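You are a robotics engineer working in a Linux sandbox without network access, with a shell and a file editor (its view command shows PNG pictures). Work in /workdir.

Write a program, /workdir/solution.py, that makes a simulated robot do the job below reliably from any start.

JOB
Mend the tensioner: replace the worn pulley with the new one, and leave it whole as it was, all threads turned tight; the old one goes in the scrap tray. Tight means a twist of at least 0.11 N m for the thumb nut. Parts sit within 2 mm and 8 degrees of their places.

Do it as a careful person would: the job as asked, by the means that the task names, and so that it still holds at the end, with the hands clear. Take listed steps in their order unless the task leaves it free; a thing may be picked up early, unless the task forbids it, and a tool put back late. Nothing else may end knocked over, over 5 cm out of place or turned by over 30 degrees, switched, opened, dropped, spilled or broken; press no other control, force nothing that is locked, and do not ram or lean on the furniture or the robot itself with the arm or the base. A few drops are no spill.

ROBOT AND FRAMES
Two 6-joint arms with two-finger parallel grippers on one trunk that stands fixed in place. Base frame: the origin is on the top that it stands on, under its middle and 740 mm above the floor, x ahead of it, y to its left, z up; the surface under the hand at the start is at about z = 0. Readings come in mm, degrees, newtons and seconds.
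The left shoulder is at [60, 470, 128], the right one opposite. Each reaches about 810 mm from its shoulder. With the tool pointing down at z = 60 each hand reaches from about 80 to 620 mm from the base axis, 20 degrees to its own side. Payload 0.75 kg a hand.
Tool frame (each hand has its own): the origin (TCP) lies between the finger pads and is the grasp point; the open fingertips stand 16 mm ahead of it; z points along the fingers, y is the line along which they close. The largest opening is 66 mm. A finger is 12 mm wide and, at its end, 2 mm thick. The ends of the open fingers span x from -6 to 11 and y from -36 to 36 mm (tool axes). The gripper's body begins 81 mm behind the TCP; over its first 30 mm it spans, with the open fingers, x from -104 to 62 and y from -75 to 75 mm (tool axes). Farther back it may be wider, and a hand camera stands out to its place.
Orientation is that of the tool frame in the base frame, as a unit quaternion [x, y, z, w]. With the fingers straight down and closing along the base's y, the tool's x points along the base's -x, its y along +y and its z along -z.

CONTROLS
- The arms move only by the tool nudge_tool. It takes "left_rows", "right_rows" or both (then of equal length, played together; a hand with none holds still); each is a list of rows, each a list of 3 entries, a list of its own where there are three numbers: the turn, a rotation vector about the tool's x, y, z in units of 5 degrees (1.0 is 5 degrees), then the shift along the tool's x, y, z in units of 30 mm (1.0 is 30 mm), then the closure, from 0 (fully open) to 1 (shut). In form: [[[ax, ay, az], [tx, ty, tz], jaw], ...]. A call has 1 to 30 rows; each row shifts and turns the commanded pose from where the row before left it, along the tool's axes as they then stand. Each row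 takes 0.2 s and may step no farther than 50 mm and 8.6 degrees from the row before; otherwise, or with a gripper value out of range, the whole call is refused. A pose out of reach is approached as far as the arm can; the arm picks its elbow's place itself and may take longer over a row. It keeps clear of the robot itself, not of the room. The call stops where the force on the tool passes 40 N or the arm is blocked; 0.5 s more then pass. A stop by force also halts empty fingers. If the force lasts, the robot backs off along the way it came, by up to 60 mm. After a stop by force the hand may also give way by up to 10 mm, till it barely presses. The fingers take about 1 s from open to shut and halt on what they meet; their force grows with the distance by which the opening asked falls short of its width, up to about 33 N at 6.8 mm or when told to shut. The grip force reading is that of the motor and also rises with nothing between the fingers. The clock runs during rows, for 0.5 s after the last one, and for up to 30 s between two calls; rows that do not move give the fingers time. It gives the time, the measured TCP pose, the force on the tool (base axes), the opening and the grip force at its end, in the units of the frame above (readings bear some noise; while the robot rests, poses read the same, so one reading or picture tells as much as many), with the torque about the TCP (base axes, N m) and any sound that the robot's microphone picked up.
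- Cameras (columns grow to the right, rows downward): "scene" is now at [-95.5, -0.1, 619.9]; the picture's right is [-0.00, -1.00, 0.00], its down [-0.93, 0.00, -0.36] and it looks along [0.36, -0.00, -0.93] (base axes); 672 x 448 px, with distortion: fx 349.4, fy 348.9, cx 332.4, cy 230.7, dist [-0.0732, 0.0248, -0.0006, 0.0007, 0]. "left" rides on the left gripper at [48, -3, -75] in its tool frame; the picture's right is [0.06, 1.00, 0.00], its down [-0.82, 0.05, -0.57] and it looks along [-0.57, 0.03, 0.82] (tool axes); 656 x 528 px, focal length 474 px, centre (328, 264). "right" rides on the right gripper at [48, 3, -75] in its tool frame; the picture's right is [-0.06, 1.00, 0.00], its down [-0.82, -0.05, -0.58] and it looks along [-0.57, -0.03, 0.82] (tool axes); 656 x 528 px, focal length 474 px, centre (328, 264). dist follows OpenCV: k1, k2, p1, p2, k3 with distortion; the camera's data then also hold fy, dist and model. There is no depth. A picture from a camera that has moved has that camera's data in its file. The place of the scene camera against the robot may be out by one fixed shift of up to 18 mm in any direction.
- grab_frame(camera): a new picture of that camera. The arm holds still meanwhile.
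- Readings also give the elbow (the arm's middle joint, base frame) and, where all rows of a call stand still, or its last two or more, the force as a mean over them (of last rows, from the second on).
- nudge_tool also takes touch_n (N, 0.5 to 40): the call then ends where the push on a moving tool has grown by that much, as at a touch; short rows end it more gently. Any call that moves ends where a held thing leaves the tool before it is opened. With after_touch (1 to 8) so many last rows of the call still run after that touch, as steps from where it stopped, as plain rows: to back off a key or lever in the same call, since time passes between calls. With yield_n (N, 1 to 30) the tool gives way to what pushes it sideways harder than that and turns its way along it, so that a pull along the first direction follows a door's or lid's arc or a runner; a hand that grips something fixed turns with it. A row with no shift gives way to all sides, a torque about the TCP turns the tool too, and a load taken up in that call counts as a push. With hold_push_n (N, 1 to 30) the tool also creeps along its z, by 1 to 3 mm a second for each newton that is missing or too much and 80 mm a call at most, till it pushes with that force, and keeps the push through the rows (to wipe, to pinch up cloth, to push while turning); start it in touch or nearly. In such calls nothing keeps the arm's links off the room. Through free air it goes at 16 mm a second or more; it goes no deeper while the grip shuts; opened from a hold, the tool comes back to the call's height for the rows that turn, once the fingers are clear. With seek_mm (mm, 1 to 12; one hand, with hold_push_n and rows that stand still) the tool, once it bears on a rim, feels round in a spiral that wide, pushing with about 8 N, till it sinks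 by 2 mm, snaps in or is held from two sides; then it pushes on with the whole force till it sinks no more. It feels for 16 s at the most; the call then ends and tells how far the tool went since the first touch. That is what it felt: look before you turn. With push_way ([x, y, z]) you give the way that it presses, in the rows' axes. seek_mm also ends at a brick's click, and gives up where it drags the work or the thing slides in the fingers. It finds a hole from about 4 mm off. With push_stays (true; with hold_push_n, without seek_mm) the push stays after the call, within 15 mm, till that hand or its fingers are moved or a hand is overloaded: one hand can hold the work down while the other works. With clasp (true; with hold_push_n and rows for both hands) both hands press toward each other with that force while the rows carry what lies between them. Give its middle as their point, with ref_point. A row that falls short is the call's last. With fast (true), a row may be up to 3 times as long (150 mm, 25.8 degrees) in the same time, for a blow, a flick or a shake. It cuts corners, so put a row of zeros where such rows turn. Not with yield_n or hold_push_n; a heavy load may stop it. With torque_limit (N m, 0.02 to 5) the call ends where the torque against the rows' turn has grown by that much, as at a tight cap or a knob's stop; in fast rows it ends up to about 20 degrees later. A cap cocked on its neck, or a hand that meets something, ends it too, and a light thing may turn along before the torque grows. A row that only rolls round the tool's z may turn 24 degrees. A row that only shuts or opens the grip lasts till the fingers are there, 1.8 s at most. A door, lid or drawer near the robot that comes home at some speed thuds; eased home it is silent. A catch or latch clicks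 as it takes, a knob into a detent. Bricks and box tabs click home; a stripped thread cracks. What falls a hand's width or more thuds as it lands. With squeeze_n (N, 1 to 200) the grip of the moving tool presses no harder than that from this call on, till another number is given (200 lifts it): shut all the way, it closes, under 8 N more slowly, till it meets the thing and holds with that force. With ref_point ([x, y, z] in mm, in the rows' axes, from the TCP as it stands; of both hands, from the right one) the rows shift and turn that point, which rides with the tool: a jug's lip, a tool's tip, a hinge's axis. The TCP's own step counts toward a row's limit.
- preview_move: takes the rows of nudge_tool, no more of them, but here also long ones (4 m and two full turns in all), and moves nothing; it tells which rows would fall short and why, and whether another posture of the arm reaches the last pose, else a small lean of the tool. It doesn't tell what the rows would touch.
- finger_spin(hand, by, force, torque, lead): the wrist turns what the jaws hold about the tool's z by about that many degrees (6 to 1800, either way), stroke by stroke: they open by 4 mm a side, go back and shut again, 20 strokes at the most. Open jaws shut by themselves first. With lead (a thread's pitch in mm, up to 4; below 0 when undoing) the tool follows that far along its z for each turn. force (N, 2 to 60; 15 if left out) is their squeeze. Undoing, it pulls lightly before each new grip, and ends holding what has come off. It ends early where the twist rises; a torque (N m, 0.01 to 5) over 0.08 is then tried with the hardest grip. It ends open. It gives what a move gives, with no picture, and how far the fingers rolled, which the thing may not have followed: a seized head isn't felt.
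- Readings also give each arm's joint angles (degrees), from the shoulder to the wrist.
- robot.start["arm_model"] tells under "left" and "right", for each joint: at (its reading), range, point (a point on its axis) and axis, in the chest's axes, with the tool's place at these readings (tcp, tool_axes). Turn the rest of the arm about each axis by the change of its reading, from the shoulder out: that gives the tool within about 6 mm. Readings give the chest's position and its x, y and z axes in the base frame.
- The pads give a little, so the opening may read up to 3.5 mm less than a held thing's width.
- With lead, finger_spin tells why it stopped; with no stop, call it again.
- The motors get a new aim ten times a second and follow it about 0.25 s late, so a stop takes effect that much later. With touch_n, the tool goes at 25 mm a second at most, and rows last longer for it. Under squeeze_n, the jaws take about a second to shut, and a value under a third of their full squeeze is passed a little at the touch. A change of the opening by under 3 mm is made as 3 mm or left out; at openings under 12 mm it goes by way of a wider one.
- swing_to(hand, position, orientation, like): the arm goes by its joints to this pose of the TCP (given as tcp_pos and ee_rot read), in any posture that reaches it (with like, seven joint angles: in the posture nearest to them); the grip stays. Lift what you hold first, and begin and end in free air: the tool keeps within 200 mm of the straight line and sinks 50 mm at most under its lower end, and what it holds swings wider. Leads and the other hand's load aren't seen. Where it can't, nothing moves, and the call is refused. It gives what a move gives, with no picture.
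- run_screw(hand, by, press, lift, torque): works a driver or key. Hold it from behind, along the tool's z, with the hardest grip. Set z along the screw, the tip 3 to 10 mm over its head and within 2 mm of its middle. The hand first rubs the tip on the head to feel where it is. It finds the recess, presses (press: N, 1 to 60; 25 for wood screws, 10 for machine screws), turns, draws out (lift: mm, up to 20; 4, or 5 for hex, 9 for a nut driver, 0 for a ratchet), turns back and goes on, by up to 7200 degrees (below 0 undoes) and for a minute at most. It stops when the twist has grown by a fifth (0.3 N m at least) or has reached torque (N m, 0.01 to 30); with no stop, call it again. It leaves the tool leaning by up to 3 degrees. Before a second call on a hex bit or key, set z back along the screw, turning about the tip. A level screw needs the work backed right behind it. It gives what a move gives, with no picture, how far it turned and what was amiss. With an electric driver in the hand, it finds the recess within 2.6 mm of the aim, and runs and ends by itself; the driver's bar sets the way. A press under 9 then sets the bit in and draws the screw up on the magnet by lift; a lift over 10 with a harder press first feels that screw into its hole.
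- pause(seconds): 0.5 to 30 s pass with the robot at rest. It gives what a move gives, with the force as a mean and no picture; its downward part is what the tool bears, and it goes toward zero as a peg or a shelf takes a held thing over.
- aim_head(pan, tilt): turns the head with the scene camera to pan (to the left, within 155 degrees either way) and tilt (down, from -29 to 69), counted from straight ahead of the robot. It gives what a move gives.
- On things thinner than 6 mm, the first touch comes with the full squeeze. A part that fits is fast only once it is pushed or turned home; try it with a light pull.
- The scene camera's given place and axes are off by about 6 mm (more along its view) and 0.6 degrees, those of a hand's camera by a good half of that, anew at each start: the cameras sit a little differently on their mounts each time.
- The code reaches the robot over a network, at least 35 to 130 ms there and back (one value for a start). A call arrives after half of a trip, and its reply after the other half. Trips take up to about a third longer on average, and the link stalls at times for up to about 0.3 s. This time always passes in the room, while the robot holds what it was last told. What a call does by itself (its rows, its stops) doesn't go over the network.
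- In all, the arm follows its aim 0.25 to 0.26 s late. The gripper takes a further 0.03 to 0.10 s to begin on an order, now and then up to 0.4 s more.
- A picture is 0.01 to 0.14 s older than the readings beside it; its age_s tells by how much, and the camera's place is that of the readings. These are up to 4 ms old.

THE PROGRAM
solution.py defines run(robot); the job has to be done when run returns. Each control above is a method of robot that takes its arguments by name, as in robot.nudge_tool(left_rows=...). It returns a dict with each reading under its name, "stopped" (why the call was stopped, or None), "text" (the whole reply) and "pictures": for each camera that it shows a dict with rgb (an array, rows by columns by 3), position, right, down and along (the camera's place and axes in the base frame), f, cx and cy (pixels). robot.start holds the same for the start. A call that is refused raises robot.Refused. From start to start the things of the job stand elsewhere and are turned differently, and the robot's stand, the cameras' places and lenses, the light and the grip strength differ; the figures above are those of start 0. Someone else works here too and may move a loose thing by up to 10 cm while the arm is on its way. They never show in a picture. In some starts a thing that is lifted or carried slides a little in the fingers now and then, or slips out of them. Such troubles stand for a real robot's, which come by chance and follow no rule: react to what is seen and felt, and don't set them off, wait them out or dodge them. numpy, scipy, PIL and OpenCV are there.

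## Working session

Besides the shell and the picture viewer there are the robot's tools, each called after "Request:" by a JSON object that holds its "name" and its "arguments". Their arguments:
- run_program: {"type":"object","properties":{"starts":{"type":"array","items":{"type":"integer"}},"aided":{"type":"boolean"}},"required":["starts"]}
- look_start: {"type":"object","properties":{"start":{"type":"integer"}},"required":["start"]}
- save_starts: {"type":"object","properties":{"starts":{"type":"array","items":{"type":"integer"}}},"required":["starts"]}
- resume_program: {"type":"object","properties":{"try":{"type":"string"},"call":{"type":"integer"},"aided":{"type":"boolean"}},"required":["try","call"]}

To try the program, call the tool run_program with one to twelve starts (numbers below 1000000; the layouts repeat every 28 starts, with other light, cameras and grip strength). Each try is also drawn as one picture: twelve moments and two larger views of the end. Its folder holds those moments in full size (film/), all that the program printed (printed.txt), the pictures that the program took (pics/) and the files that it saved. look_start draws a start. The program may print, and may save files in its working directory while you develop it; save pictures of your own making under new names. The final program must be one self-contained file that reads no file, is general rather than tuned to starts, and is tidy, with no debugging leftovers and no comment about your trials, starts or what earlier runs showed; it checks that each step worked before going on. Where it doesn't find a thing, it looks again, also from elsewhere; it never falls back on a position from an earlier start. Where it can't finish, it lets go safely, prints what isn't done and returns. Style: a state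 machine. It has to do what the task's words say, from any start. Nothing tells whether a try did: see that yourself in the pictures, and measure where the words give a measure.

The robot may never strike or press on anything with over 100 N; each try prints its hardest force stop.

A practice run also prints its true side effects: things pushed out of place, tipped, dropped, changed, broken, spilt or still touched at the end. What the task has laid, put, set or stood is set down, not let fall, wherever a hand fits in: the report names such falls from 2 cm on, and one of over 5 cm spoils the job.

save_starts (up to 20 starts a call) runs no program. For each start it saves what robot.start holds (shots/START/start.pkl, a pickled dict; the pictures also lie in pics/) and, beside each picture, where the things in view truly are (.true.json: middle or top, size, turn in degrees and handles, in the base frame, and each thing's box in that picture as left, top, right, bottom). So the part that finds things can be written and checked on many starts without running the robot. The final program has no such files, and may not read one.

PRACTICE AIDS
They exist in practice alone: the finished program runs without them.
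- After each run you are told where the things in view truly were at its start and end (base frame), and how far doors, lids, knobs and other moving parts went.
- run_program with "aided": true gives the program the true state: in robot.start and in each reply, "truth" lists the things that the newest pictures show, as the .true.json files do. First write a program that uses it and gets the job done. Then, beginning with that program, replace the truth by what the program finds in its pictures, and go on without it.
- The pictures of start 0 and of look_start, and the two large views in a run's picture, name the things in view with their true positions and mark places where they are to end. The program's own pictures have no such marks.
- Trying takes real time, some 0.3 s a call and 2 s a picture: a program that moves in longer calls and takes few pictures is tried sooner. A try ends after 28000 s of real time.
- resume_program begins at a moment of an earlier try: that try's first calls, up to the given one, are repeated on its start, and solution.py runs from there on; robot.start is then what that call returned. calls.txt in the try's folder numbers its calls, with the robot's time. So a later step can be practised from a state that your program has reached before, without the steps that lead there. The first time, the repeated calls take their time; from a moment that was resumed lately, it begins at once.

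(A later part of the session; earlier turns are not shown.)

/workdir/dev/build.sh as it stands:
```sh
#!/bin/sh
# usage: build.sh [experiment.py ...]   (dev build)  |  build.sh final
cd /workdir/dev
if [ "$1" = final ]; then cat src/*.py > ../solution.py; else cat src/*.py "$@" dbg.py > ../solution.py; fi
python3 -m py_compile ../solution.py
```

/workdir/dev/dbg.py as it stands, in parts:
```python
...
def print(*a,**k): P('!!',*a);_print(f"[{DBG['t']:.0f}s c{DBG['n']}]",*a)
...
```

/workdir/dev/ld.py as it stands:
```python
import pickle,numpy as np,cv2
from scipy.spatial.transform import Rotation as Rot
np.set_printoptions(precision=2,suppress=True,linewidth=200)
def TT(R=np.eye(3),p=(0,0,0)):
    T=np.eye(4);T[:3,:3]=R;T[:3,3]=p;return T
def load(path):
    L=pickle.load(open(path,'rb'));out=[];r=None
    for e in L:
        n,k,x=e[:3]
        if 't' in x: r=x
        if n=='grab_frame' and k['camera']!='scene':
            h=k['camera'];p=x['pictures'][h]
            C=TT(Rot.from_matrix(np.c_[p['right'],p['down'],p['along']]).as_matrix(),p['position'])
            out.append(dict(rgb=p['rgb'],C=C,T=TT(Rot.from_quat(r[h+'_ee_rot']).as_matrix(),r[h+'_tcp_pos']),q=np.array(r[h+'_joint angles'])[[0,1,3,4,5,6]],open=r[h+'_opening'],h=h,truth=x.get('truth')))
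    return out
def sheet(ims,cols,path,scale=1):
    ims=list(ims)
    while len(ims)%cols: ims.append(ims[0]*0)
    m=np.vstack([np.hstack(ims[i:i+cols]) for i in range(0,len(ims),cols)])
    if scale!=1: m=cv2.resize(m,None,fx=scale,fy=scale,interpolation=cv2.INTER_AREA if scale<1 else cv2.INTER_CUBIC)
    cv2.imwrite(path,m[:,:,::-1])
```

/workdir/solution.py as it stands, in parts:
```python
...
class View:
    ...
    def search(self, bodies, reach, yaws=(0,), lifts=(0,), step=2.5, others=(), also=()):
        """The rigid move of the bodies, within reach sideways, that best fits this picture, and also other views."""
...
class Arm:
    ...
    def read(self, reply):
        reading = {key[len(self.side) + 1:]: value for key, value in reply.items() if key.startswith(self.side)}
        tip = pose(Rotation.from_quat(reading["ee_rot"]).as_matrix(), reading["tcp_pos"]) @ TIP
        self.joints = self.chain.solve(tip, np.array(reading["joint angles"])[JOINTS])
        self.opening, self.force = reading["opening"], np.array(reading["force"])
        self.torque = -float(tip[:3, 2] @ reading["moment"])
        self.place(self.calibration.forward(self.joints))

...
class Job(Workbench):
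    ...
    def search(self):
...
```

```bash
cd /workdir/dev; python3 - <<'EOF'
import glob
fs=sorted(glob.glob('src/*.py'))
for f in fs:
    s=open(f).read().strip('\n')+'\n'+('\n\n' if f!=fs[-1] else '')
    open(f,'w').write(s)
EOF
./build.sh final; python3 - <<'EOF'
import ast,re,collections
s=open('/workdir/solution.py').read();L=s.split('\n')
print(len(L),'lines; long:',[(i+1,len(l)) for i,l in enumerate(L) if len(l)>120],'trailing',[i+1 for i,l in enumerate(L) if l!=l.rstrip()],'4 blanks','\n\n\n\n' in s)
t=ast.parse(s)
words=collections.Counter(re.findall(r'[A-Za-z_]\w*',s))
names=set()
for n in ast.walk(t):
    if isinstance(n,(ast.FunctionDef,ast.ClassDef)): names.add(n.name)
    if isinstance(n,ast.Name) and isinstance(n.ctx,ast.Store): names.add(n.id)
    if isinstance(n,ast.Attribute) and isinstance(n.ctx,ast.Store): names.add(n.attr)
print('once:',[n for n in names if words[n]==1])
loads={n.attr for n in ast.walk(t) if isinstance(n,ast.Attribute) and isinstance(n.ctx,ast.Load)}
print('attr never read:',{n.attr for n in ast.walk(t) if isinstance(n,ast.Attribute) and isinstance(n.ctx,ast.Store)}-loads)
for f in ast.walk(t):
    if isinstance(f,ast.FunctionDef):
        st={n.id for n in ast.walk(f) if isinstance(n,ast.Name) and isinstance(n.ctx,ast.Store)}|{a.arg for a in f.args.args}
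        ld={n.id for n in ast.walk(f) if isinstance(n,ast.Name) and isinstance(n.ctx,ast.Load)}
        if st-ld-{'_','self'}: print('unused',f.name,st-ld-{'_','self'})
for i,l in enumerate(L):
    if re.search(r'truth|open\(|pickle|debug|trial|TODO|sleep|print\(',l): print(i+1,l.strip())
EOF
grep -n "#" ../solution.py | cut -c1-150; ./build.sh; timeout 500 python3 mock.py 3 0.03 2>&1 | grep -c CRASH; ./build.sh final; md5sum ../solution.py; tail -3 ../solution.py
```

```text
1734 lines; long: [] trailing [] 4 blanks False
once: ['survey', 'take_off', 'tighten', 'pick_up', 'screw_down', 'inspect', 'give_up', 'unscrew', 'choose']
attr never read: set()
142 def footprint(self, points):
547 mask &= body.shape.footprint(local) > margin
1209 room = np.minimum(room, other.shape.footprint(apply(inverse(other.frame), ends)))
1271 print(f"{state.name}: {trouble}")
1484 print(f"The {nut.name} is tight at {twist:.2f} N m.")
1498 print("The tensioner is mended.")
1538 print(f"GIVE_UP: {trouble}")
1540 print("Not done: the whole job.")
1544 print("Not done:", ", ".join(left) or "the last check")
17:# ------------------------------------------------------------------ poses
91:# ------------------------------------------------------------ part models
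96:# Weights on a picture's planes that are higher inside an edge than outside.  The planes are
97:# red, green, blue, the brightest of these, and the logs of red over green and green over blue.
108:ALWAYS, FAR, NEAR = 0, -1, 1    # an edge counts always, or by the side its wall is on
247:# ------------------------------------------------------------ hand camera
461:# ----------------------------------------------------------- scene camera
567:# ------------------------------------------------------------------- arms
575:LEAN_BACK = 28.0    # the upper arm leans back no farther, so that the elbow stays over the table
576:NEAREST = 225.0     # an upright hand can come that near to its shoulder
577:FARTHEST = 540.0    # and go that far from it
579:BERTH = 150.0       # a passing hand keeps that far from the trunk
922:# -------------------------------------------------------- the work in view
924:CARRY = 88.0        # height of the fingertips on the way across the table
925:BRIDGE = 64.0       # the nuts are stood that far apart, so that the side plate can lie across them
977:    # ---- scene camera
1006:    # ---- hand cameras
1155:    # ---- room for the hands
1229:# ---------------------------------------------------------------- the job
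1231:THREAD = 6.0        # a thumb nut is free after this many turns, of 1 mm each
1232:STROKE = 310.0      # the wrist's roll for one grip of a nut
1233:TIGHT = 0.11        # N m that make a nut tight; twice that is aimed for
1234:SEATED = 1.7        # a part counts as home within this height
1235:PAD = 3.7           # the middle of a fingertip lies that far beside the wrist's axis
1236:SQUEEZE = 18.0      # N
1237:PATIENCE = 8        # troubles that are put up with for any one part
1270:            except Exception as trouble:    # a fit that breaks down is met like any other trouble
1316:    # ---- states
1547:    # ---- steps that the states share
0
df462867cb18f1ecbb261faed3215e61  ../solution.py

def run(robot):
    Job(robot).run()
```

```bash
cd /workdir; cp solution.py dev/final_candidate.py; md5sum solution.py
```

```text
df462867cb18f1ecbb261faed3215e61  solution.py
```

Request:
{"name": "run_program", "arguments": {"starts": [300,301,302,303,304,305,306,307,308,309,310,311]}}

```text
start 300: the program ran to its end; ended at 968 s after 761 calls; force stops 0; side effects: none; picture: runs/033_start300/film.png
truly, at the start (base frame, mm): tensioner arm middle [141.0, 48.0, 33.0], turned -67.0 degrees; pulley middle [67.0, 225.0, 21.0], turned -93.0 degrees; pulley middle [154.0, 17.0, 45.0], turned -67.0 degrees; cage side plate middle [141.0, 48.0, 55.0], turned -67.0 degrees; thumb nut middle [128.0, 79.0, 64.0], turned -67.0 degrees; thumb nut middle [154.0, 17.0, 64.0], turned -67.0 degrees; worn pulley middle [128.0, 79.0, 45.0], turned -67.0 degrees; scrap tray top [150.0, -161.0, 4.0], turned -78.0 degrees; tensioner leaflet middle [390.0, -35.0, 133.0], turned -102.0 degrees; scrap tray middle [150.0, -161.0, 13.0], turned -78.0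 degrees; spare part board middle [67.0, 225.0, 12.0], turned -93.0 degrees
truly, at the end (base frame, mm): tensioner arm middle [141.0, 48.0, 33.0], turned -67.0 degrees; pulley middle [128.0, 80.0, 45.0], turned -67.0 degrees; pulley middle [154.0, 17.0, 45.0], turned -67.0 degrees; cage side plate middle [141.0, 49.0, 55.0], turned -67.0 degrees; thumb nut middle [128.0, 80.0, 64.0], turned -143.0 degrees; thumb nut middle [154.0, 17.0, 64.0], turned -129.0 degrees; worn pulley middle [151.0, -163.0, 8.0], turned -122.0 degrees; scrap tray top [150.0, -161.0, 4.0], turned -78.0 degrees; orange t-shirt middle [304.0, -550.0, 30.0], its own corners (two of the hem, then the upper outer ends) [[226.0, -529.0, 2.0], [292.0, -579.0, 5.0], [291.0, -636.0, 1.0], [248.0, -461.0, 1.0]], the middle of its top edge [402.0, -575.0, 9.0], 18% lying open; scrap tray middle [150.0, -161.0, 13.0], turned -78.0 degrees; spare part board middle [67.0, 225.0, 12.0], turned -93.0 degrees; tensioner leaflet middle [390.0, -35.0, 133.0], turned -102.0 degrees
The first thumb nut is tight at 0.24 N m.
The second thumb nut is tight at 0.30 N m.
The tensioner is mended.

start 301: the program ran to its end; ended at 1050 s after 785 calls; force stops 0; side effects: none; picture: runs/033_start301/film.png
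truly, at the start (base frame, mm): tensioner arm middle [158.0, -62.0, 33.0], turned -102.0 degrees; pulley middle [128.0, 216.0, 21.0], turned -71.0 degrees; pulley middle [151.0, -96.0, 45.0], turned -102.0 degrees; cage side plate middle [158.0, -62.0, 55.0], turned -102.0 degrees; thumb nut middle [165.0, -29.0, 64.0], turned -102.0 degrees; thumb nut middle [151.0, -96.0, 64.0], turned -102.0 degrees; worn pulley middle [165.0, -29.0, 45.0], turned -102.0 degrees; scrap tray top [71.0, -259.0, 4.0], turned -128.0 degrees; orange t-shirt middle [304.0, -600.0, 30.0], its own corners (two of the hem, then the upper outer ends) [[226.0, -579.0, 2.0], [292.0, -629.0, 5.0], [291.0, -686.0, 1.0], [248.0, -511.0, 1.0]], the middle of its top edge [402.0, -625.0, 9.0], 18% lying open; scrap tray middle [71.0, -259.0, 13.0], turned -128.0 degrees; tensioner leaflet middle [378.0, -34.0, 133.0], turned -100.0 degrees
truly, at the end (base frame, mm): tensioner arm middle [157.0, -63.0, 33.0], turned -101.0 degrees; pulley middle [164.0, -29.0, 45.0], turned -101.0 degrees; pulley middle [150.0, -96.0, 45.0], turned -101.0 degrees; bearing cover middle [164.0, -30.0, 51.0], turned -79.0 degrees; bearing cover middle [150.0, -96.0, 51.0], turned -101.0 degrees; cage side plate middle [156.0, -63.0, 55.0], turned -101.0 degrees; thumb nut middle [164.0, -29.0, 64.0], turned -173.0 degrees; thumb nut middle [150.0, -96.0, 64.0], turned -176.0 degrees; worn pulley middle [68.0, -262.0, 8.0], turned -22.0 degrees; scrap tray top [67.0, -262.0, 4.0], turned -128.0 degrees; orange t-shirt middle [304.0, -600.0, 30.0], its own corners (two of the hem, then the upper outer ends) [[226.0, -579.0, 2.0], [292.0, -629.0, 5.0], [291.0, -686.0, 1.0], [248.0, -511.0, 1.0]], the middle of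 its top edge [402.0, -625.0, 9.0], 18% lying open; spare part board middle [129.0, 218.0, 12.0], turned -71.0 degrees; scrap tray middle [67.0, -262.0, 13.0], turned -128.0 degrees; tensioner leaflet middle [381.0, -30.0, 133.0], turned -100.0 degrees
TAKE_OFF: the tensioner is not in sight
MOUNT: the bearing cover stands 1.7 mm too high
The first thumb nut is tight at 0.23 N m.
The second thumb nut is tight at 0.27 N m.
The tensioner is mended.

start 302: the program ran to its end; ended at 565 s after 407 calls; force stops 0; side effects: none; picture: runs/033_start302/film.png
truly, at the start (base frame, mm): tensioner arm middle [209.0, 91.0, 33.0], turned -93.0 degrees; pulley middle [148.0, 290.0, 21.0], turned -120.0 degrees; pulley middle [207.0, 57.0, 45.0], turned -93.0 degrees; cage side plate middle [209.0, 91.0, 55.0], turned -93.0 degrees; thumb nut middle [210.0, 125.0, 64.0], turned -93.0 degrees; thumb nut middle [207.0, 57.0, 64.0], turned -93.0 degrees; worn pulley middle [210.0, 125.0, 45.0], turned -93.0 degrees; scrap tray top [143.0, -139.0, 4.0], turned -85.0 degrees; tensioner leaflet middle [397.0, 82.0, 133.0], turned -84.0 degrees; scrap tray middle [143.0, -139.0, 13.0], turned -85.0 degrees; spare part board middle [148.0, 290.0, 12.0], turned -120.0 degrees
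truly, at the end (base frame, mm): tensioner arm middle [209.0, 91.0, 33.0], turned -93.0 degrees; pulley middle [210.0, 125.0, 45.0], turned -153.0 degrees; pulley middle [207.0, 57.0, 45.0], turned -93.0 degrees; bearing cover middle [209.0, 124.0, 65.0], turned -122.0 degrees; bearing cover middle [207.0, 57.0, 51.0], turned -93.0 degrees; cage side plate middle [81.0, 160.0, 15.0], turned -27.0 degrees; worn pulley middle [139.0, -139.0, 8.0], turned -115.0 degrees; scrap tray top [139.0, -139.0, 4.0], turned -85.0 degrees; orange t-shirt middle [304.0, -450.0, 30.0], its own corners (two of the hem, then the upper outer ends) [[226.0, -429.0, 2.0], [292.0, -479.0, 5.0], [291.0, -536.0, 1.0], [248.0, -361.0, 1.0]], the middle of its top edge [402.0, -475.0, 9.0], 18% lying open; spare part board middle [148.0, 290.0, 12.0], turned -120.0 degrees; scrap tray middle [139.0, -139.0, 13.0], turned -85.0 degrees; tensioner leaflet middle [401.0, 87.0, 133.0], turned -86.0 degrees
SET_ASIDE: the bearing cover does not come to rest
SET_ASIDE: the left hand finds no room for the bearing cover
SET_ASIDE: the left hand finds no room for the bearing cover
SET_ASIDE: the left hand finds no room for the bearing cover
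GIVE_UP: the left hand finds no room for the bearing cover
Not done: mount the bearing cover, mount the side plate, mount the first thumb nut, mount the second thumb nut

start 303: the program ran to its end; ended at 923 s after 704 calls; force stops 0; side effects: none; picture: runs/033_start303/film.png
truly, at the start (base frame, mm): tensioner arm middle [148.0, 55.0, 33.0], turned -94.0 degrees; pulley middle [135.0, 236.0, 21.0], turned -58.0 degrees; pulley middle [146.0, 21.0, 45.0], turned -94.0 degrees; cage side plate middle [148.0, 55.0, 55.0], turned -94.0 degrees; thumb nut middle [151.0, 89.0, 64.0], turned -94.0 degrees; thumb nut middle [146.0, 21.0, 64.0], turned -94.0 degrees; worn pulley middle [151.0, 89.0, 45.0], turned -94.0 degrees; scrap tray top [123.0, -180.0, 4.0], turned -93.0 degrees; tensioner leaflet middle [398.0, -18.0, 133.0], turned -99.0 degrees; spare part board middle [135.0, 236.0, 12.0], turned -58.0 degrees; scrap tray middle [123.0, -180.0, 13.0], turned -93.0 degrees
truly, at the end (base frame, mm): tensioner arm middle [148.0, 55.0, 33.0], turned -94.0 degrees; pulley middle [151.0, 89.0, 45.0], turned -94.0 degrees; pulley middle [146.0, 21.0, 45.0], turned -94.0 degrees; cage side plate middle [148.0, 55.0, 55.0], turned -94.0 degrees; thumb nut middle [150.0, 89.0, 64.0], turned -150.0 degrees; thumb nut middle [146.0, 21.0, 64.0], turned -153.0 degrees; worn pulley middle [123.0, -180.0, 8.0], turned -169.0 degrees; scrap tray top [123.0, -180.0, 4.0], turned -93.0 degrees; orange t-shirt middle [303.0, -550.0, 30.0], its own corners (two of the hem, then the upper outer ends) [[226.0, -529.0, 2.0], [292.0, -579.0, 5.0], [291.0, -636.0, 1.0], [248.0, -461.0, 1.0]], the middle of its top edge [402.0, -575.0, 9.0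], 18% lying open; spare part board middle [135.0, 236.0, 12.0], turned -58.0 degrees; scrap tray middle [123.0, -180.0, 13.0], turned -93.0 degrees; tensioner leaflet middle [398.0, -18.0, 133.0], turned -99.0 degrees
The first thumb nut is tight at 0.25 N m.
The second thumb nut is tight at 0.24 N m.
The tensioner is mended.

start 304: the program ran to its end; ended at 962 s after 747 calls; force stops 0; side effects: none; picture: runs/033_start304/film.png
truly, at the start (base frame, mm): tensioner arm middle [181.0, 37.0, 33.0], turned -111.0 degrees; pulley middle [63.0, 219.0, 21.0], turned -107.0 degrees; pulley middle [169.0, 5.0, 45.0], turned -111.0 degrees; cage side plate middle [181.0, 37.0, 55.0], turned -111.0 degrees; thumb nut middle [193.0, 69.0, 64.0], turned -111.0 degrees; thumb nut middle [169.0, 5.0, 64.0], turned -111.0 degrees; worn pulley middle [193.0, 69.0, 45.0], turned -111.0 degrees; scrap tray top [137.0, -194.0, 4.0], turned -54.0 degrees; tensioner leaflet middle [387.0, 3.0, 133.0], turned -87.0 degrees; scrap tray middle [137.0, -194.0, 13.0], turned -54.0 degrees; spare part board middle [63.0, 219.0, 12.0], turned -107.0 degrees; orange t-shirt middle [304.0, -500.0, 30.0], its own corners (two of the hem, then the upper outer ends) [[226.0, -479.0, 2.0], [292.0, -529.0, 5.0], [291.0, -586.0, 1.0], [248.0, -411.0, 1.0]], the middle of its top edge [402.0, -525.0, 9.0], 18% lying open
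truly, at the end (base frame, mm): tensioner arm middle [181.0, 37.0, 33.0], turned -111.0 degrees; pulley middle [193.0, 69.0, 45.0], turned -113.0 degrees; pulley middle [169.0, 5.0, 45.0], turned -111.0 degrees; cage side plate middle [181.0, 36.0, 55.0], turned -111.0 degrees; thumb nut middle [193.0, 68.0, 64.0], turned -179.0 degrees; thumb nut middle [169.0, 5.0, 64.0], turned -169.0 degrees; worn pulley middle [135.0, -194.0, 8.0], turned -98.0 degrees; scrap tray top [135.0, -192.0, 4.0], turned -54.0 degrees; orange t-shirt middle [304.0, -500.0, 30.0], its own corners (two of the hem, then the upper outer ends) [[226.0, -479.0, 2.0], [292.0, -529.0, 5.0], [291.0, -586.0, 1.0], [248.0, -411.0, 1.0]], the middle of its top edge [402.0, -525.0, 9.0], 18% lying open; scrap tray middle [135.0, -192.0, 13.0], turned -54.0 degrees; spare part board middle [63.0, 219.0, 12.0], turned -107.0 degrees
The first thumb nut is tight at 0.23 N m.
The second thumb nut is tight at 0.26 N m.
The tensioner is mended.

start 305: the program ran to its end; ended at 1112 s after 765 calls; force stops 0; side effects: none; picture: runs/033_start305/film.png
truly, at the start (base frame, mm): tensioner arm middle [147.0, -79.0, 33.0], turned -50.0 degrees; pulley middle [63.0, 133.0, 21.0], turned -65.0 degrees; pulley middle [169.0, -106.0, 45.0], turned -50.0 degrees; cage side plate middle [147.0, -79.0, 55.0], turned -50.0 degrees; thumb nut middle [125.0, -53.0, 64.0], turned -50.0 degrees; thumb nut middle [169.0, -106.0, 64.0], turned -50.0 degrees; worn pulley middle [125.0, -53.0, 45.0], turned -50.0 degrees; scrap tray top [157.0, -283.0, 4.0], turned -71.0 degrees; scrap tray middle [157.0, -283.0, 13.0], turned -71.0 degrees; orange t-shirt middle [304.0, -600.0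, 30.0], its own corners (two of the hem, then the upper outer ends) [[226.0, -579.0, 2.0], [292.0, -629.0, 5.0], [291.0, -686.0, 1.0], [248.0, -511.0, 1.0]], the middle of its top edge [402.0, -625.0, 9.0], 18% lying open
truly, at the end (base frame, mm): tensioner arm middle [147.0, -80.0, 33.0], turned -50.0 degrees; pulley middle [125.0, -53.0, 45.0], turned -50.0 degrees; pulley middle [168.0, -106.0, 45.0], turned -50.0 degrees; bearing cover middle [125.0, -54.0, 51.0], turned -32.0 degrees; bearing cover middle [168.0, -106.0, 51.0], turned -50.0 degrees; cage side plate middle [146.0, -80.0, 55.0], turned -50.0 degrees; thumb nut middle [125.0, -54.0, 64.0], turned -108.0 degrees; thumb nut middle [168.0, -106.0, 66.0], turned 115.0 degrees; worn pulley middle [156.0, -282.0, 8.0], turned -56.0 degrees; scrap tray top [157.0, -283.0, 4.0], turned -71.0 degrees; orange t-shirt middle [304.0, -600.0, 30.0], its own corners (two of the hem, then the upper outer ends) [[226.0, -579.0, 2.0], [292.0, -629.0, 5.0], [291.0, -686.0, 1.0], [248.0, -511.0, 1.0]], the middle of its top edge [402.0, -625.0, 9.0], 18% lying open; scrap tray middle [157.0, -283.0, 13.0], turned -71.0 degrees; tensioner leaflet middle [381.0, -8.0, 133.0], turned -95.0 degrees; spare part board middle [63.0, 133.0, 12.0], turned -65.0 degrees
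The first thumb nut is tight at 0.26 N m.
SCREW_DOWN: the tensioner is not in sight
SCREW_DOWN: the tensioner is not in sight
SCREW_DOWN: the tensioner is not in sight
SCREW_DOWN: the tensioner is not in sight
SCREW_DOWN: the tensioner is not in sight
SCREW_DOWN: the tensioner is not in sight
SCREW_DOWN: the tensioner is not in sight
SCREW_DOWN: the tensioner is not in sight
SCREW_DOWN: the tensioner is not in sight
Not done: mount the second thumb nut

start 306: the program ran to its end; ended at 959 s after 726 calls; force stops 0; side effects: none; picture: runs/033_start306/film.png
truly, at the start (base frame, mm): tensioner arm middle [140.0, 46.0, 33.0], turned -84.0 degrees; pulley middle [86.0, 228.0, 21.0], turned -111.0 degrees; pulley middle [144.0, 12.0, 45.0], turned -84.0 degrees; cage side plate middle [140.0, 46.0, 55.0], turned -84.0 degrees; thumb nut middle [136.0, 79.0, 64.0], turned -84.0 degrees; thumb nut middle [144.0, 12.0, 64.0], turned -84.0 degrees; worn pulley middle [136.0, 79.0, 45.0], turned -84.0 degrees; scrap tray top [115.0, -230.0, 4.0], turned -102.0 degrees; tensioner leaflet middle [397.0, 10.0, 133.0], turned -81.0 degrees; scrap tray middle [115.0, -230.0, 13.0], turned -102.0 degrees; spare part board middle [86.0, 228.0, 12.0], turned -111.0 degrees
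truly, at the end (base frame, mm): tensioner arm middle [140.0, 49.0, 33.0], turned -84.0 degrees; pulley middle [136.0, 83.0, 45.0], turned -84.0 degrees; pulley middle [143.0, 15.0, 45.0], turned -84.0 degrees; cage side plate middle [139.0, 49.0, 55.0], turned -84.0 degrees; thumb nut middle [136.0, 82.0, 64.0], turned -155.0 degrees; thumb nut middle [143.0, 15.0, 64.0], turned -157.0 degrees; worn pulley middle [115.0, -231.0, 8.0], turned -27.0 degrees; scrap tray top [115.0, -230.0, 4.0], turned -102.0 degrees; orange t-shirt middle [304.0, -550.0, 30.0], its own corners (two of the hem, then the upper outer ends) [[226.0, -529.0, 2.0], [292.0, -579.0, 5.0], [291.0, -636.0, 1.0], [248.0, -461.0, 1.0]], the middle of its top edge [402.0, -575.0, 9.0], 18% lying open; scrap tray middle [115.0, -230.0, 13.0], turned -102.0 degrees; spare part board middle [86.0, 229.0, 12.0], turned -111.0 degrees
TAKE_OFF: the first thumb nut does not come off
The first thumb nut is tight at 0.33 N m.
The second thumb nut is tight at 0.29 N m.
The tensioner is mended.

start 307: the program ran to its end; ended at 969 s after 703 calls; force stops 0; side effects: none; picture: runs/033_start307/film.png
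truly, at the start (base frame, mm): tensioner arm middle [154.0, 41.0, 33.0], turned -55.0 degrees; pulley middle [103.0, 260.0, 21.0], turned -53.0 degrees; pulley middle [174.0, 13.0, 45.0], turned -55.0 degrees; cage side plate middle [154.0, 41.0, 55.0], turned -55.0 degrees; thumb nut middle [135.0, 69.0, 64.0], turned -55.0 degrees; thumb nut middle [174.0, 13.0, 64.0], turned -55.0 degrees; worn pulley middle [135.0, 69.0, 45.0], turned -55.0 degrees; scrap tray top [89.0, -175.0, 4.0], turned -82.0 degrees; tensioner leaflet middle [388.0, 81.0, 133.0], turned -80.0 degrees; scrap tray middle [89.0, -175.0, 13.0], turned -82.0 degrees; spare part board middle [103.0, 260.0, 12.0], turned -53.0 degrees; orange t-shirt middle [303.0, -500.0, 30.0], its own corners (two of the hem, then the upper outer ends) [[226.0, -479.0, 2.0], [292.0, -529.0, 5.0], [291.0, -586.0, 1.0], [248.0, -411.0, 1.0]], the middle of its top edge [402.0, -525.0, 9.0], 18% lying open
truly, at the end (base frame, mm): tensioner arm middle [154.0, 41.0, 33.0], turned -55.0 degrees; pulley middle [134.0, 69.0, 45.0], turned -55.0 degrees; pulley middle [174.0, 13.0, 45.0], turned -55.0 degrees; cage side plate middle [154.0, 41.0, 55.0], turned -55.0 degrees; thumb nut middle [135.0, 69.0, 64.0], turned -142.0 degrees; thumb nut middle [174.0, 13.0, 64.0], turned -107.0 degrees; worn pulley middle [88.0, -173.0, 8.0], turned -66.0 degrees; scrap tray top [88.0, -172.0, 4.0], turned -82.0 degrees; orange t-shirt middle [303.0, -500.0, 30.0], its own corners (two of the hem, then the upper outer ends) [[226.0, -479.0, 2.0], [292.0, -529.0, 5.0], [291.0, -586.0, 1.0], [248.0, -411.0, 1.0]], the middle of its top edge [402.0, -525.0, 9.0], 18% lying open; spare part board middle [103.0, 260.0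, 12.0], turned -53.0 degrees; tensioner leaflet middle [388.0, 81.0, 133.0], turned -80.0 degrees; scrap tray middle [88.0, -172.0, 13.0], turned -82.0 degrees
The first thumb nut is tight at 0.31 N m.
The second thumb nut is tight at 0.24 N m.
The tensioner is mended.

start 308: the program ran to its end; ended at 1045 s after 823 calls; force stops 0; side effects: none; picture: runs/033_start308/film.png
truly, at the start (base frame, mm): tensioner arm middle [174.0, 110.0, 33.0], turned -97.0 degrees; pulley middle [138.0, 294.0, 21.0], turned -103.0 degrees; pulley middle [170.0, 76.0, 45.0], turned -97.0 degrees; cage side plate middle [174.0, 110.0, 55.0], turned -97.0 degrees; thumb nut middle [178.0, 144.0, 64.0], turned -97.0 degrees; thumb nut middle [170.0, 76.0, 64.0], turned -97.0 degrees; worn pulley middle [178.0, 144.0, 45.0], turned -97.0 degrees; scrap tray top [150.0, -110.0, 4.0], turned -79.0 degrees; orange t-shirt middle [303.0, -500.0, 30.0], its own corners (two of the hem, then the upper outer ends) [[226.0, -479.0, 2.0], [292.0, -529.0, 5.0], [291.0, -586.0, 1.0], [248.0, -411.0, 1.0]], the middle of its top edge [402.0, -525.0, 9.0], 18% lying open; spare part board middle [138.0, 294.0, 12.0], turned -103.0 degrees; tensioner leaflet middle [390.0, 45.0, 133.0], turned -93.0 degrees
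truly, at the end (base frame, mm): tensioner arm middle [174.0, 110.0, 33.0], turned -97.0 degrees; pulley middle [178.0, 144.0, 45.0], turned -97.0 degrees; pulley middle [170.0, 77.0, 45.0], turned -97.0 degrees; cage side plate middle [174.0, 110.0, 55.0], turned -97.0 degrees; thumb nut middle [178.0, 144.0, 64.0], turned -157.0 degrees; thumb nut middle [170.0, 77.0, 64.0], turned -168.0 degrees; worn pulley middle [151.0, -107.0, 8.0], turned -167.0 degrees; scrap tray top [148.0, -109.0, 4.0], turned -79.0 degrees; orange t-shirt middle [303.0, -500.0, 30.0], its own corners (two of the hem, then the upper outer ends) [[226.0, -479.0, 2.0], [292.0, -529.0, 5.0], [291.0, -586.0, 1.0], [248.0, -411.0, 1.0]], the middle of its top edge [402.0, -525.0, 9.0], 18% lying open; spare part board middle [138.0, 294.0, 12.0], turned -103.0 degrees; tensioner leaflet middle [390.0, 45.0, 133.0], turned -93.0 degrees; scrap tray middle [148.0, -109.0, 13.0], turned -79.0 degrees
PICK_UP: the bearing cover is not in sight
The first thumb nut is tight at 0.23 N m.
The second thumb nut is tight at 0.25 N m.
The tensioner is mended.

start 309: the program ran to its end; ended at 920 s after 683 calls; force stops 0; side effects: none; picture: runs/033_start309/film.png
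truly, at the start (base frame, mm): tensioner arm middle [122.0, 33.0, 33.0], turned -101.0 degrees; pulley middle [138.0, 226.0, 21.0], turned -91.0 degrees; pulley middle [115.0, 0.0, 45.0], turned -101.0 degrees; cage side plate middle [122.0, 33.0, 55.0], turned -101.0 degrees; thumb nut middle [129.0, 67.0, 64.0], turned -101.0 degrees; thumb nut middle [115.0, 0.0, 64.0], turned -101.0 degrees; worn pulley middle [129.0, 67.0, 45.0], turned -101.0 degrees; scrap tray top [155.0, -201.0, 4.0], turned -102.0 degrees; tensioner leaflet middle [390.0, -37.0, 133.0], turned -98.0 degrees; scrap tray middle [155.0, -201.0, 13.0], turned -102.0 degrees; spare part board middle [138.0, 226.0, 12.0], turned -91.0 degrees
truly, at the end (base frame, mm): tensioner arm middle [122.0, 33.0, 33.0], turned -101.0 degrees; pulley middle [128.0, 67.0, 45.0], turned -101.0 degrees; pulley middle [115.0, 0.0, 45.0], turned -101.0 degrees; cage side plate middle [122.0, 33.0, 55.0], turned -102.0 degrees; thumb nut middle [129.0, 67.0, 64.0], turned -174.0 degrees; thumb nut middle [115.0, 0.0, 64.0], turned -155.0 degrees; worn pulley middle [156.0, -202.0, 8.0], turned -27.0 degrees; scrap tray top [155.0, -201.0, 4.0], turned -102.0 degrees; orange t-shirt middle [303.0, -550.0, 30.0], its own corners (two of the hem, then the upper outer ends) [[226.0, -529.0, 2.0], [292.0, -579.0, 5.0], [291.0, -636.0, 1.0], [248.0, -461.0, 1.0]], the middle of its top edge [402.0, -575.0, 9.0], 18% lying open; spare part board middle [138.0, 226.0, 12.0], turned -91.0 degrees; scrap tray middle [155.0, -201.0, 13.0], turned -102.0 degrees; tensioner leaflet middle [390.0, -37.0, 133.0], turned -98.0 degrees
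The first thumb nut is tight at 0.25 N m.
The second thumb nut is tight at 0.25 N m.
The tensioner is mended.

start 310: the program ran to its end; ended at 966 s after 699 calls; force stops 0; side effects: none; picture: runs/033_start310/film.png
truly, at the start (base frame, mm): tensioner arm middle [151.0, 34.0, 33.0], turned -55.0 degrees; pulley middle [97.0, 238.0, 21.0], turned -103.0 degrees; pulley middle [171.0, 7.0, 45.0], turned -55.0 degrees; cage side plate middle [151.0, 34.0, 55.0], turned -55.0 degrees; thumb nut middle [132.0, 62.0, 64.0], turned -55.0 degrees; thumb nut middle [171.0, 7.0, 64.0], turned -55.0 degrees; worn pulley middle [132.0, 62.0, 45.0], turned -55.0 degrees; scrap tray top [106.0, -156.0, 4.0], turned -74.0 degrees; tensioner leaflet middle [388.0, 35.0, 133.0], turned -95.0 degrees; scrap tray middle [106.0, -156.0, 13.0], turned -74.0 degrees; spare part board middle [97.0, 238.0, 12.0], turned -103.0 degrees
truly, at the end (base frame, mm): tensioner arm middle [151.0, 34.0, 33.0], turned -54.0 degrees; pulley middle [131.0, 62.0, 45.0], turned -55.0 degrees; pulley middle [171.0, 7.0, 45.0], turned -55.0 degrees; cage side plate middle [151.0, 34.0, 55.0], turned -54.0 degrees; thumb nut middle [131.0, 62.0, 64.0], turned -106.0 degrees; thumb nut middle [171.0, 7.0, 64.0], turned -111.0 degrees; worn pulley middle [106.0, -157.0, 8.0], turned -58.0 degrees; scrap tray top [106.0, -156.0, 4.0], turned -74.0 degrees; orange t-shirt middle [304.0, -550.0, 30.0], its own corners (two of the hem, then the upper outer ends) [[226.0, -529.0, 2.0], [292.0, -579.0, 5.0], [291.0, -636.0, 1.0], [248.0, -461.0, 1.0]], the middle of its top edge [402.0, -575.0, 9.0], 18% lying open; spare part board middle [97.0, 238.0, 12.0],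 turned -103.0 degrees; scrap tray middle [106.0, -156.0, 13.0], turned -74.0 degrees
PICK_UP: the first thumb nut is not in sight
The first thumb nut is tight at 0.33 N m.
The second thumb nut is tight at 0.32 N m.
The tensioner is mended.

start 311: the program ran to its end; ended at 1015 s after 785 calls; force stops 0; side effects: none; picture: runs/033_start311/film.png
truly, at the start (base frame, mm): tensioner arm middle [184.0, 30.0, 33.0], turned -69.0 degrees; pulley middle [74.0, 211.0, 21.0], turned -97.0 degrees; pulley middle [196.0, -1.0, 45.0], turned -69.0 degrees; cage side plate middle [184.0, 30.0, 55.0], turned -69.0 degrees; thumb nut middle [172.0, 62.0, 64.0], turned -69.0 degrees; thumb nut middle [196.0, -1.0, 64.0], turned -69.0 degrees; worn pulley middle [172.0, 62.0, 45.0], turned -69.0 degrees; scrap tray top [145.0, -211.0, 4.0], turned -120.0 degrees; tensioner leaflet middle [397.0, 36.0, 133.0], turned -86.0 degrees; scrap tray middle [145.0, -211.0, 13.0], turned -120.0 degrees; spare part board middle [74.0, 211.0, 12.0], turned -97.0 degrees
truly, at the end (base frame, mm): tensioner arm middle [184.0, 30.0, 33.0], turned -69.0 degrees; pulley middle [171.0, 62.0, 45.0], turned -69.0 degrees; pulley middle [196.0, -1.0, 45.0], turned -69.0 degrees; cage side plate middle [184.0, 30.0, 55.0], turned -69.0 degrees; thumb nut middle [172.0, 62.0, 64.0], turned -134.0 degrees; thumb nut middle [196.0, -1.0, 64.0], turned -144.0 degrees; worn pulley middle [146.0, -210.0, 8.0], turned -14.0 degrees; scrap tray top [147.0, -208.0, 4.0], turned -120.0 degrees; orange t-shirt middle [304.0, -550.0, 30.0], its own corners (two of the hem, then the upper outer ends) [[226.0, -529.0, 2.0], [292.0, -579.0, 5.0], [291.0, -636.0, 1.0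], [248.0, -461.0, 1.0]], the middle of its top edge [402.0, -575.0, 9.0], 18% lying open; scrap tray middle [147.0, -208.0, 13.0], turned -120.0 degrees; spare part board middle [74.0, 211.0, 12.0], turned -97.0 degrees; tensioner leaflet middle [397.0, 36.0, 133.0], turned -86.0 degrees
The first thumb nut is tight at 0.24 N m.
The second thumb nut is tight at 0.25 N m.
The tensioner is mended.
```

```bash
cd /workdir; mkdir -p dev/keep; for s in 301 302 305; do mkdir -p dev/keep/$s; cp -r runs/033_start$s/pics/* dev/keep/$s/; done; du -sh dev/keep/*; ls runs/033_start302; ls runs/033_start302/pics | tail -8; ls runs/033_start302/pics | wc -l; ls runs/033_start305/pics | wc -l; cat runs/033_start302/pics/$(ls runs/033_start302/pics | grep json | tail -1); head -c 600 runs/033_start302/printed.txt; awk 'NR>=300{printf "%s:%s:%s ", $1,$2,substr($4,1,4)}' runs/033_start302/calls.txt; cat dev/vlib.py; cat dev/show.py
```

```text
67M	dev/keep/301
42M	dev/keep/302
64M	dev/keep/305
calls.txt
film
film.png
pics
printed.txt
solution.py
411_left.json
411_left.png
416_left.json
416_left.png
421_left.json
421_left.png
427_left.json
427_left.png
166
304
{"position": [202.5, 105.1, 184.3], "right": [0.9664, -0.2552, 0.0309], "down": [-0.2519, -0.9639, -0.0859], "along": [0.0517, 0.0753, -0.9959], "f": 473.8, "cx": 328.0, "cy": 264.0, "age_s": 0.087}SET_ASIDE: the bearing cover does not come to rest
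SET_ASIDE: the left hand finds no room for the bearing cover
SET_ASIDE: the left hand finds no room for the bearing cover
SET_ASIDE: the left hand finds no room for the bearing cover
GIVE_UP: the left hand finds no room for the bearing cover
Not done: mount the bearing cover, mount the side plate, mount the first thumb nut, mount the second thumb nut
300:432.7:nudg 301:432.8:grab 302:433.9:nudg 303:434.9:nudg 304:435.7:nudg 305:437.4:nudg 306:439.2:nudg 307:439.2:grab 308:439.4:prev 309:445.4:nudg 310:445.5:grab 311:447.2:nudg 312:447.2:grab 313:448.3:nudg 314:449.3:nudg 315:450.3:nudg 316:451.3:nudg 317:452.3:nudg 318:453.4:nudg 319:454.4:nudg 320:454.6:grab 321:455.7:nudg 322:456.7:nudg 323:456.8:grab 324:457.8:nudg 325:458.8:nudg 326:458.9:grab 327:461.4:nudg 328:462.4:nudg 329:463.4:nudg 330:464.4:nudg 331:464.4:grab 332:465.3:nudg 333:467.3:nudg 334:469.5:nudg 335:469.6:grab 336:471.6:swin 337:471.7:prev 338:474.3:nudg 339:474.4:grab 340:474.5:prev 341:476.3:nudg 342:476.4:grab 343:477.5:nudg 344:479.3:nudg 345:479.3:grab 346:480.4:nudg 347:481.4:nudg 348:482.4:nudg 349:483.2:nudg 350:484.6:nudg 351:486.4:nudg 352:486.5:grab 353:486.6:prev 354:490.1:nudg 355:490.1:grab 356:490.7:prev 357:494.7:nudg 358:494.8:grab 359:496.6:nudg 360:497.6:nudg 361:498.6:nudg 362:499.4:swin 363:502.0:nudg 364:507.7:nudg 365:507.8:prev 366:513.0:nudg 367:513.1:grab 368:514.2:swin 369:515.4:nudg 370:515.5:prev 371:517.5:nudg 372:517.6:grab 373:518.7:swin 374:519.9:nudg 375:520.0:prev 376:521.6:nudg 377:521.6:grab 378:522.7:swin 379:523.9:nudg 380:529.9:nudg 381:530.1:prev 382:535.9:nudg 383:536.0:grab 384:536.8:swin 385:538.0:nudg 386:539.2:nudg 387:540.1:nudg 388:541.1:nudg 389:542.1:nudg 390:543.1:nudg 391:544.1:nudg 392:545.1:nudg 393:546.0:nudg 394:547.0:nudg 395:548.0:nudg 396:549.0:nudg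 397:550.0:nudg 398:551.0:nudg 399:552.0:nudg 400:553.0:nudg 401:553.9:nudg 402:554.9:nudg 403:555.9:nudg 404:556.9:nudg 405:557.7:nudg 406:558.9:nudg 407:565.1:nudg import glob,os
for f in sorted(glob.glob(os.path.dirname(os.path.abspath(__file__))+'/src/*.py')): exec(compile(open(f).read(),f,'exec'))
from ld import load,sheet
def pic(v): return dict(rgb=v['rgb'],f=473.8,cx=328.,cy=264.)
NOM={'left':pose(turn(np.degrees([-0.49,-0.4611,1.4597])),[48.3,-3.9,-90.5]),'right':pose(turn(np.degrees([-0.4687,-0.4977,1.5747])),[47.4,2.8,-90.1])}
def draw(view,bodies,others=(),s=1,crop=None,txt=''):
    im=(255*(view.rgb/255)**.75).astype(np.uint8);im=cv2.resize(im,None,fx=s,fy=s,interpolation=cv2.INTER_CUBIC)
    for b in bodies:
        i,u,n,t=view.find_edges(b,[*bodies,*others],3);p=view.project(apply(b.frame,b.shape.points[i]))
        ok=(abs(((p-u)*n).sum(1))<1.3)&(t>.2)
        for x,o in zip(p,ok): cv2.circle(im,tuple(((x+.5)*s*16-8).round().astype(int).tolist()),20,(0,255,0) if o else (255,0,255),-1,cv2.LINE_AA,4)
    if crop: im=im[crop[2]*s:crop[3]*s,crop[0]*s:crop[1]*s].copy()
    return cv2.putText(im,txt,(5,im.shape[0]-8),0,.7,(255,255,0),2)
def calib(S):
    K=NOM[S[0]['h']];out=[]
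    for v in S:
        w=View(pic(v),np.eye(4),K);b=Body('f',finger_shape(v['open']),np.eye(4))
        w.frame=inverse(w.search([b],10,lifts=np.arange(-9,10,1.5),step=1));w.fit([b],{w:[3,3,3,.3,.3,.3]});out.append(np.r_[twist_between(np.eye(4),w.frame),w.support(b)])
    out=np.array(out);return nudged(np.eye(4),np.median(out,0)[:6])@K,out
import pickle
def views(r):
    import show
    d=show.rundir(r);F=show.pics(d);out={}
    for v in pickle.load(open(d+'/dbg.pkl','rb'))['views']: v['file']=F[v['i']-1];out[v['i']]=v
    return out
def mk(v,frame=None):
    return View(dict(rgb=cv2.imread(v['file'])[:,:,::-1],f=473.8,cx=328.,cy=264.),v['frame'] if frame is None else frame,v['mount'],v['opening'])
def job_at(r,n):
    import show
    D=pickle.load(open(show.rundir(r)+'/dbg.pkl','rb'));S=pickle.loads(D['snap'][max(k for k in D['snap'] if k<=n)][1])
    class Fake:
        start=D['start'];Refused=KeyError
        def preview_move(s,**k): return dict(text='')
    j=Job(Fake());bodies=[j.base,j.board,j.tray,*j.parts];at=lambda i:None if i is None else bodies[i]
    for b,d in zip(bodies,S['b']): vars(b).update(d)
    for a,d in zip(j.arms,S['a']):
        a.calibration.state,a.calibration.covariance=d.pop('cal');a.slack.drift=d.pop('sl');d.pop('ch');d['held']=at(d['held']);vars(a).update(d)
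    j.arm,j.part,j.missing=j.arms[S['arm']],at(S['part']),at(S['missing']);j.chart(Overview(D['scene']));return j
#!/usr/bin/env python3
# show.py RUN i,j,k [cols] [scale] [crop x0,x1,y0,y1] [raw]
import sys,glob,pickle,cv2,numpy as np
sys.path.insert(0,'/workdir/dev')
from ld import sheet
def rundir(r): return sorted(glob.glob(f'/workdir/runs/{r}'+('' if '_' in r else '_*')))[0]
def pics(d): return [p for p in sorted(glob.glob(d+'/pics/*.png')+glob.glob(d+'/pics/*.jpg'),key=lambda p:int(p.split('/')[-1].split('_')[0])) if not p.split('/')[-1].startswith('000')]
if __name__=='__main__':
    a=sys.argv;d=rundir(a[1]);V={v['i']:v for v in pickle.load(open(d+'/dbg.pkl','rb'))['views']};F=pics(d)
    idx=[]
    for t in a[2].split(','): idx+=list(range(int(t.split('-')[0]),int(t.split('-')[-1])+1))
    cols=int(a[3]) if len(a)>3 else 3;s=float(a[4]) if len(a)>4 else .7
    c=[int(x) for x in a[5].split(',')] if len(a)>5 else [0,656,0,528];ims=[]
    for i in idx:
        im=cv2.imread(F[i-1])[c[2]:c[3],c[0]:c[1],::-1];im=(255*(im/255)**.75).astype(np.uint8)
        im=cv2.copyMakeBorder(im,0,c[3]-c[2]-im.shape[0],0,c[1]-c[0]-im.shape[1],0)
        im=cv2.resize(im,None,fx=s,fy=s,interpolation=cv2.INTER_CUBIC if s>1 else cv2.INTER_AREA)
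        if len(a)<=6:
          for k,b in V.get(i,{}).get('seen',{}).items():
            for x,o in zip(b['pts'],b['ok']): cv2.circle(im,tuple((((x-[c[0],c[2]]+.5)*s-.5)*16).round().astype(int).tolist()),14,(0,255,0) if o else (255,0,255),-1,cv2.LINE_AA,4)
        ims.append(cv2.putText(im,str(i),(4,im.shape[0]-6),0,.6,(255,255,0),2))
    sheet(ims,min(cols,len(ims)),'/tmp/a.png')
```

View /workdir/runs/033_start302/film.png

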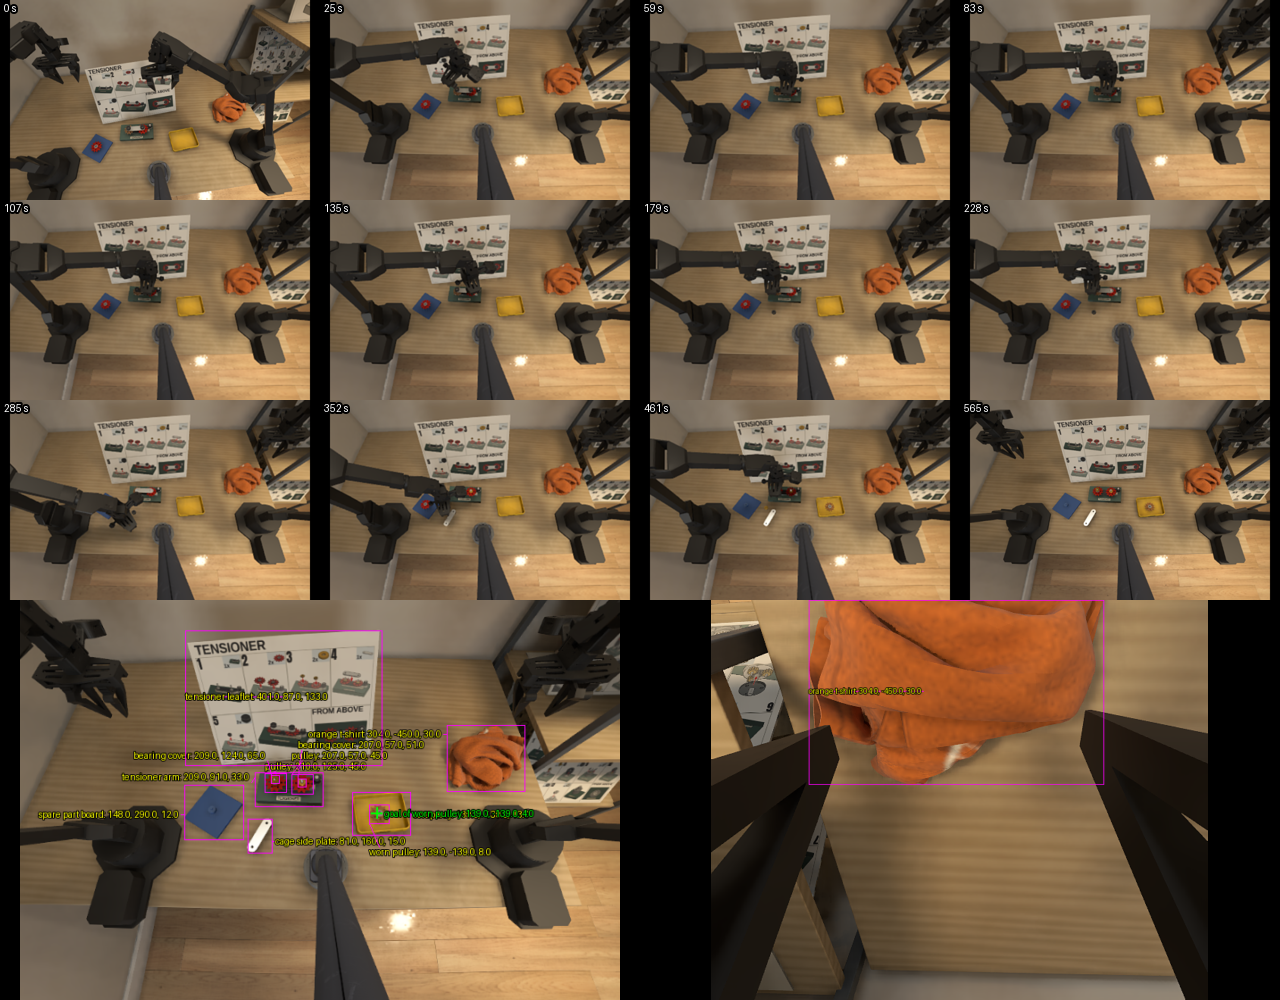

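```bash
cd /workdir/dev; cat > raw.py <<'EOF'
#!/usr/bin/env python3
# raw.py DIR i,j-k cols scale [crop] : plain pictures (index into sorted list, negative ok) -> /tmp/a.png
import sys,glob,cv2,numpy as np
from ld import sheet
def files(d): return sorted(glob.glob(d+'/*.png'),key=lambda p:int(p.split('/')[-1].split('_')[0]))
if __name__=='__main__':
    a=sys.argv;F=files(a[1]);idx=eval('np.r_['+a[2]+']');s=float(a[4]);c=[int(x) for x in a[5].split(',')] if len(a)>5 else [0,656,0,528];ims=[]
    for i in idx:
        im=cv2.imread(F[i])[c[2]:c[3],c[0]:c[1],::-1];im=(255*(im/255)**.8).astype(np.uint8)
        im=cv2.copyMakeBorder(im,0,c[3]-c[2]-im.shape[0],0,c[1]-c[0]-im.shape[1],0)
        im=cv2.resize(im,None,fx=s,fy=s,interpolation=cv2.INTER_CUBIC if s>1 else cv2.INTER_AREA)
        ims.append(cv2.putText(im,F[i].split('/')[-1][:-4],(4,im.shape[0]-6),0,.6,(255,255,0),2))
    sheet(ims,min(int(a[3]),len(ims)),'/tmp/a.png')
EOF
python3 raw.py keep/302 -10:-2 4 1.0 190,490,250,528
```

```text
(no output)
```

View /tmp/a.png

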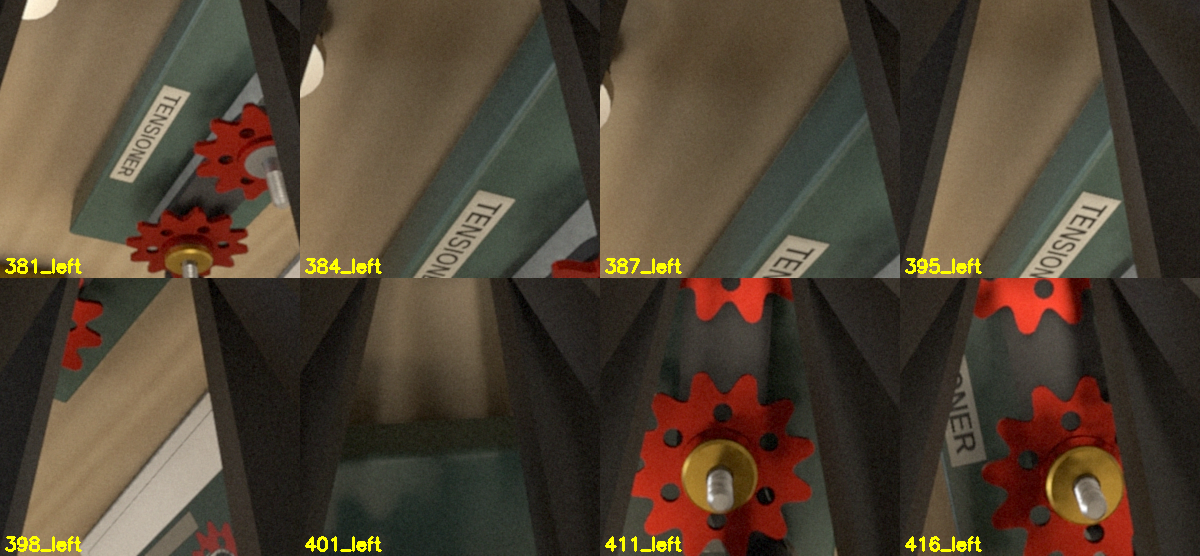

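```bash
cd /workdir/dev; python3 raw.py keep/302 -8:-2 3 0.65
```

```text
(no output)
```

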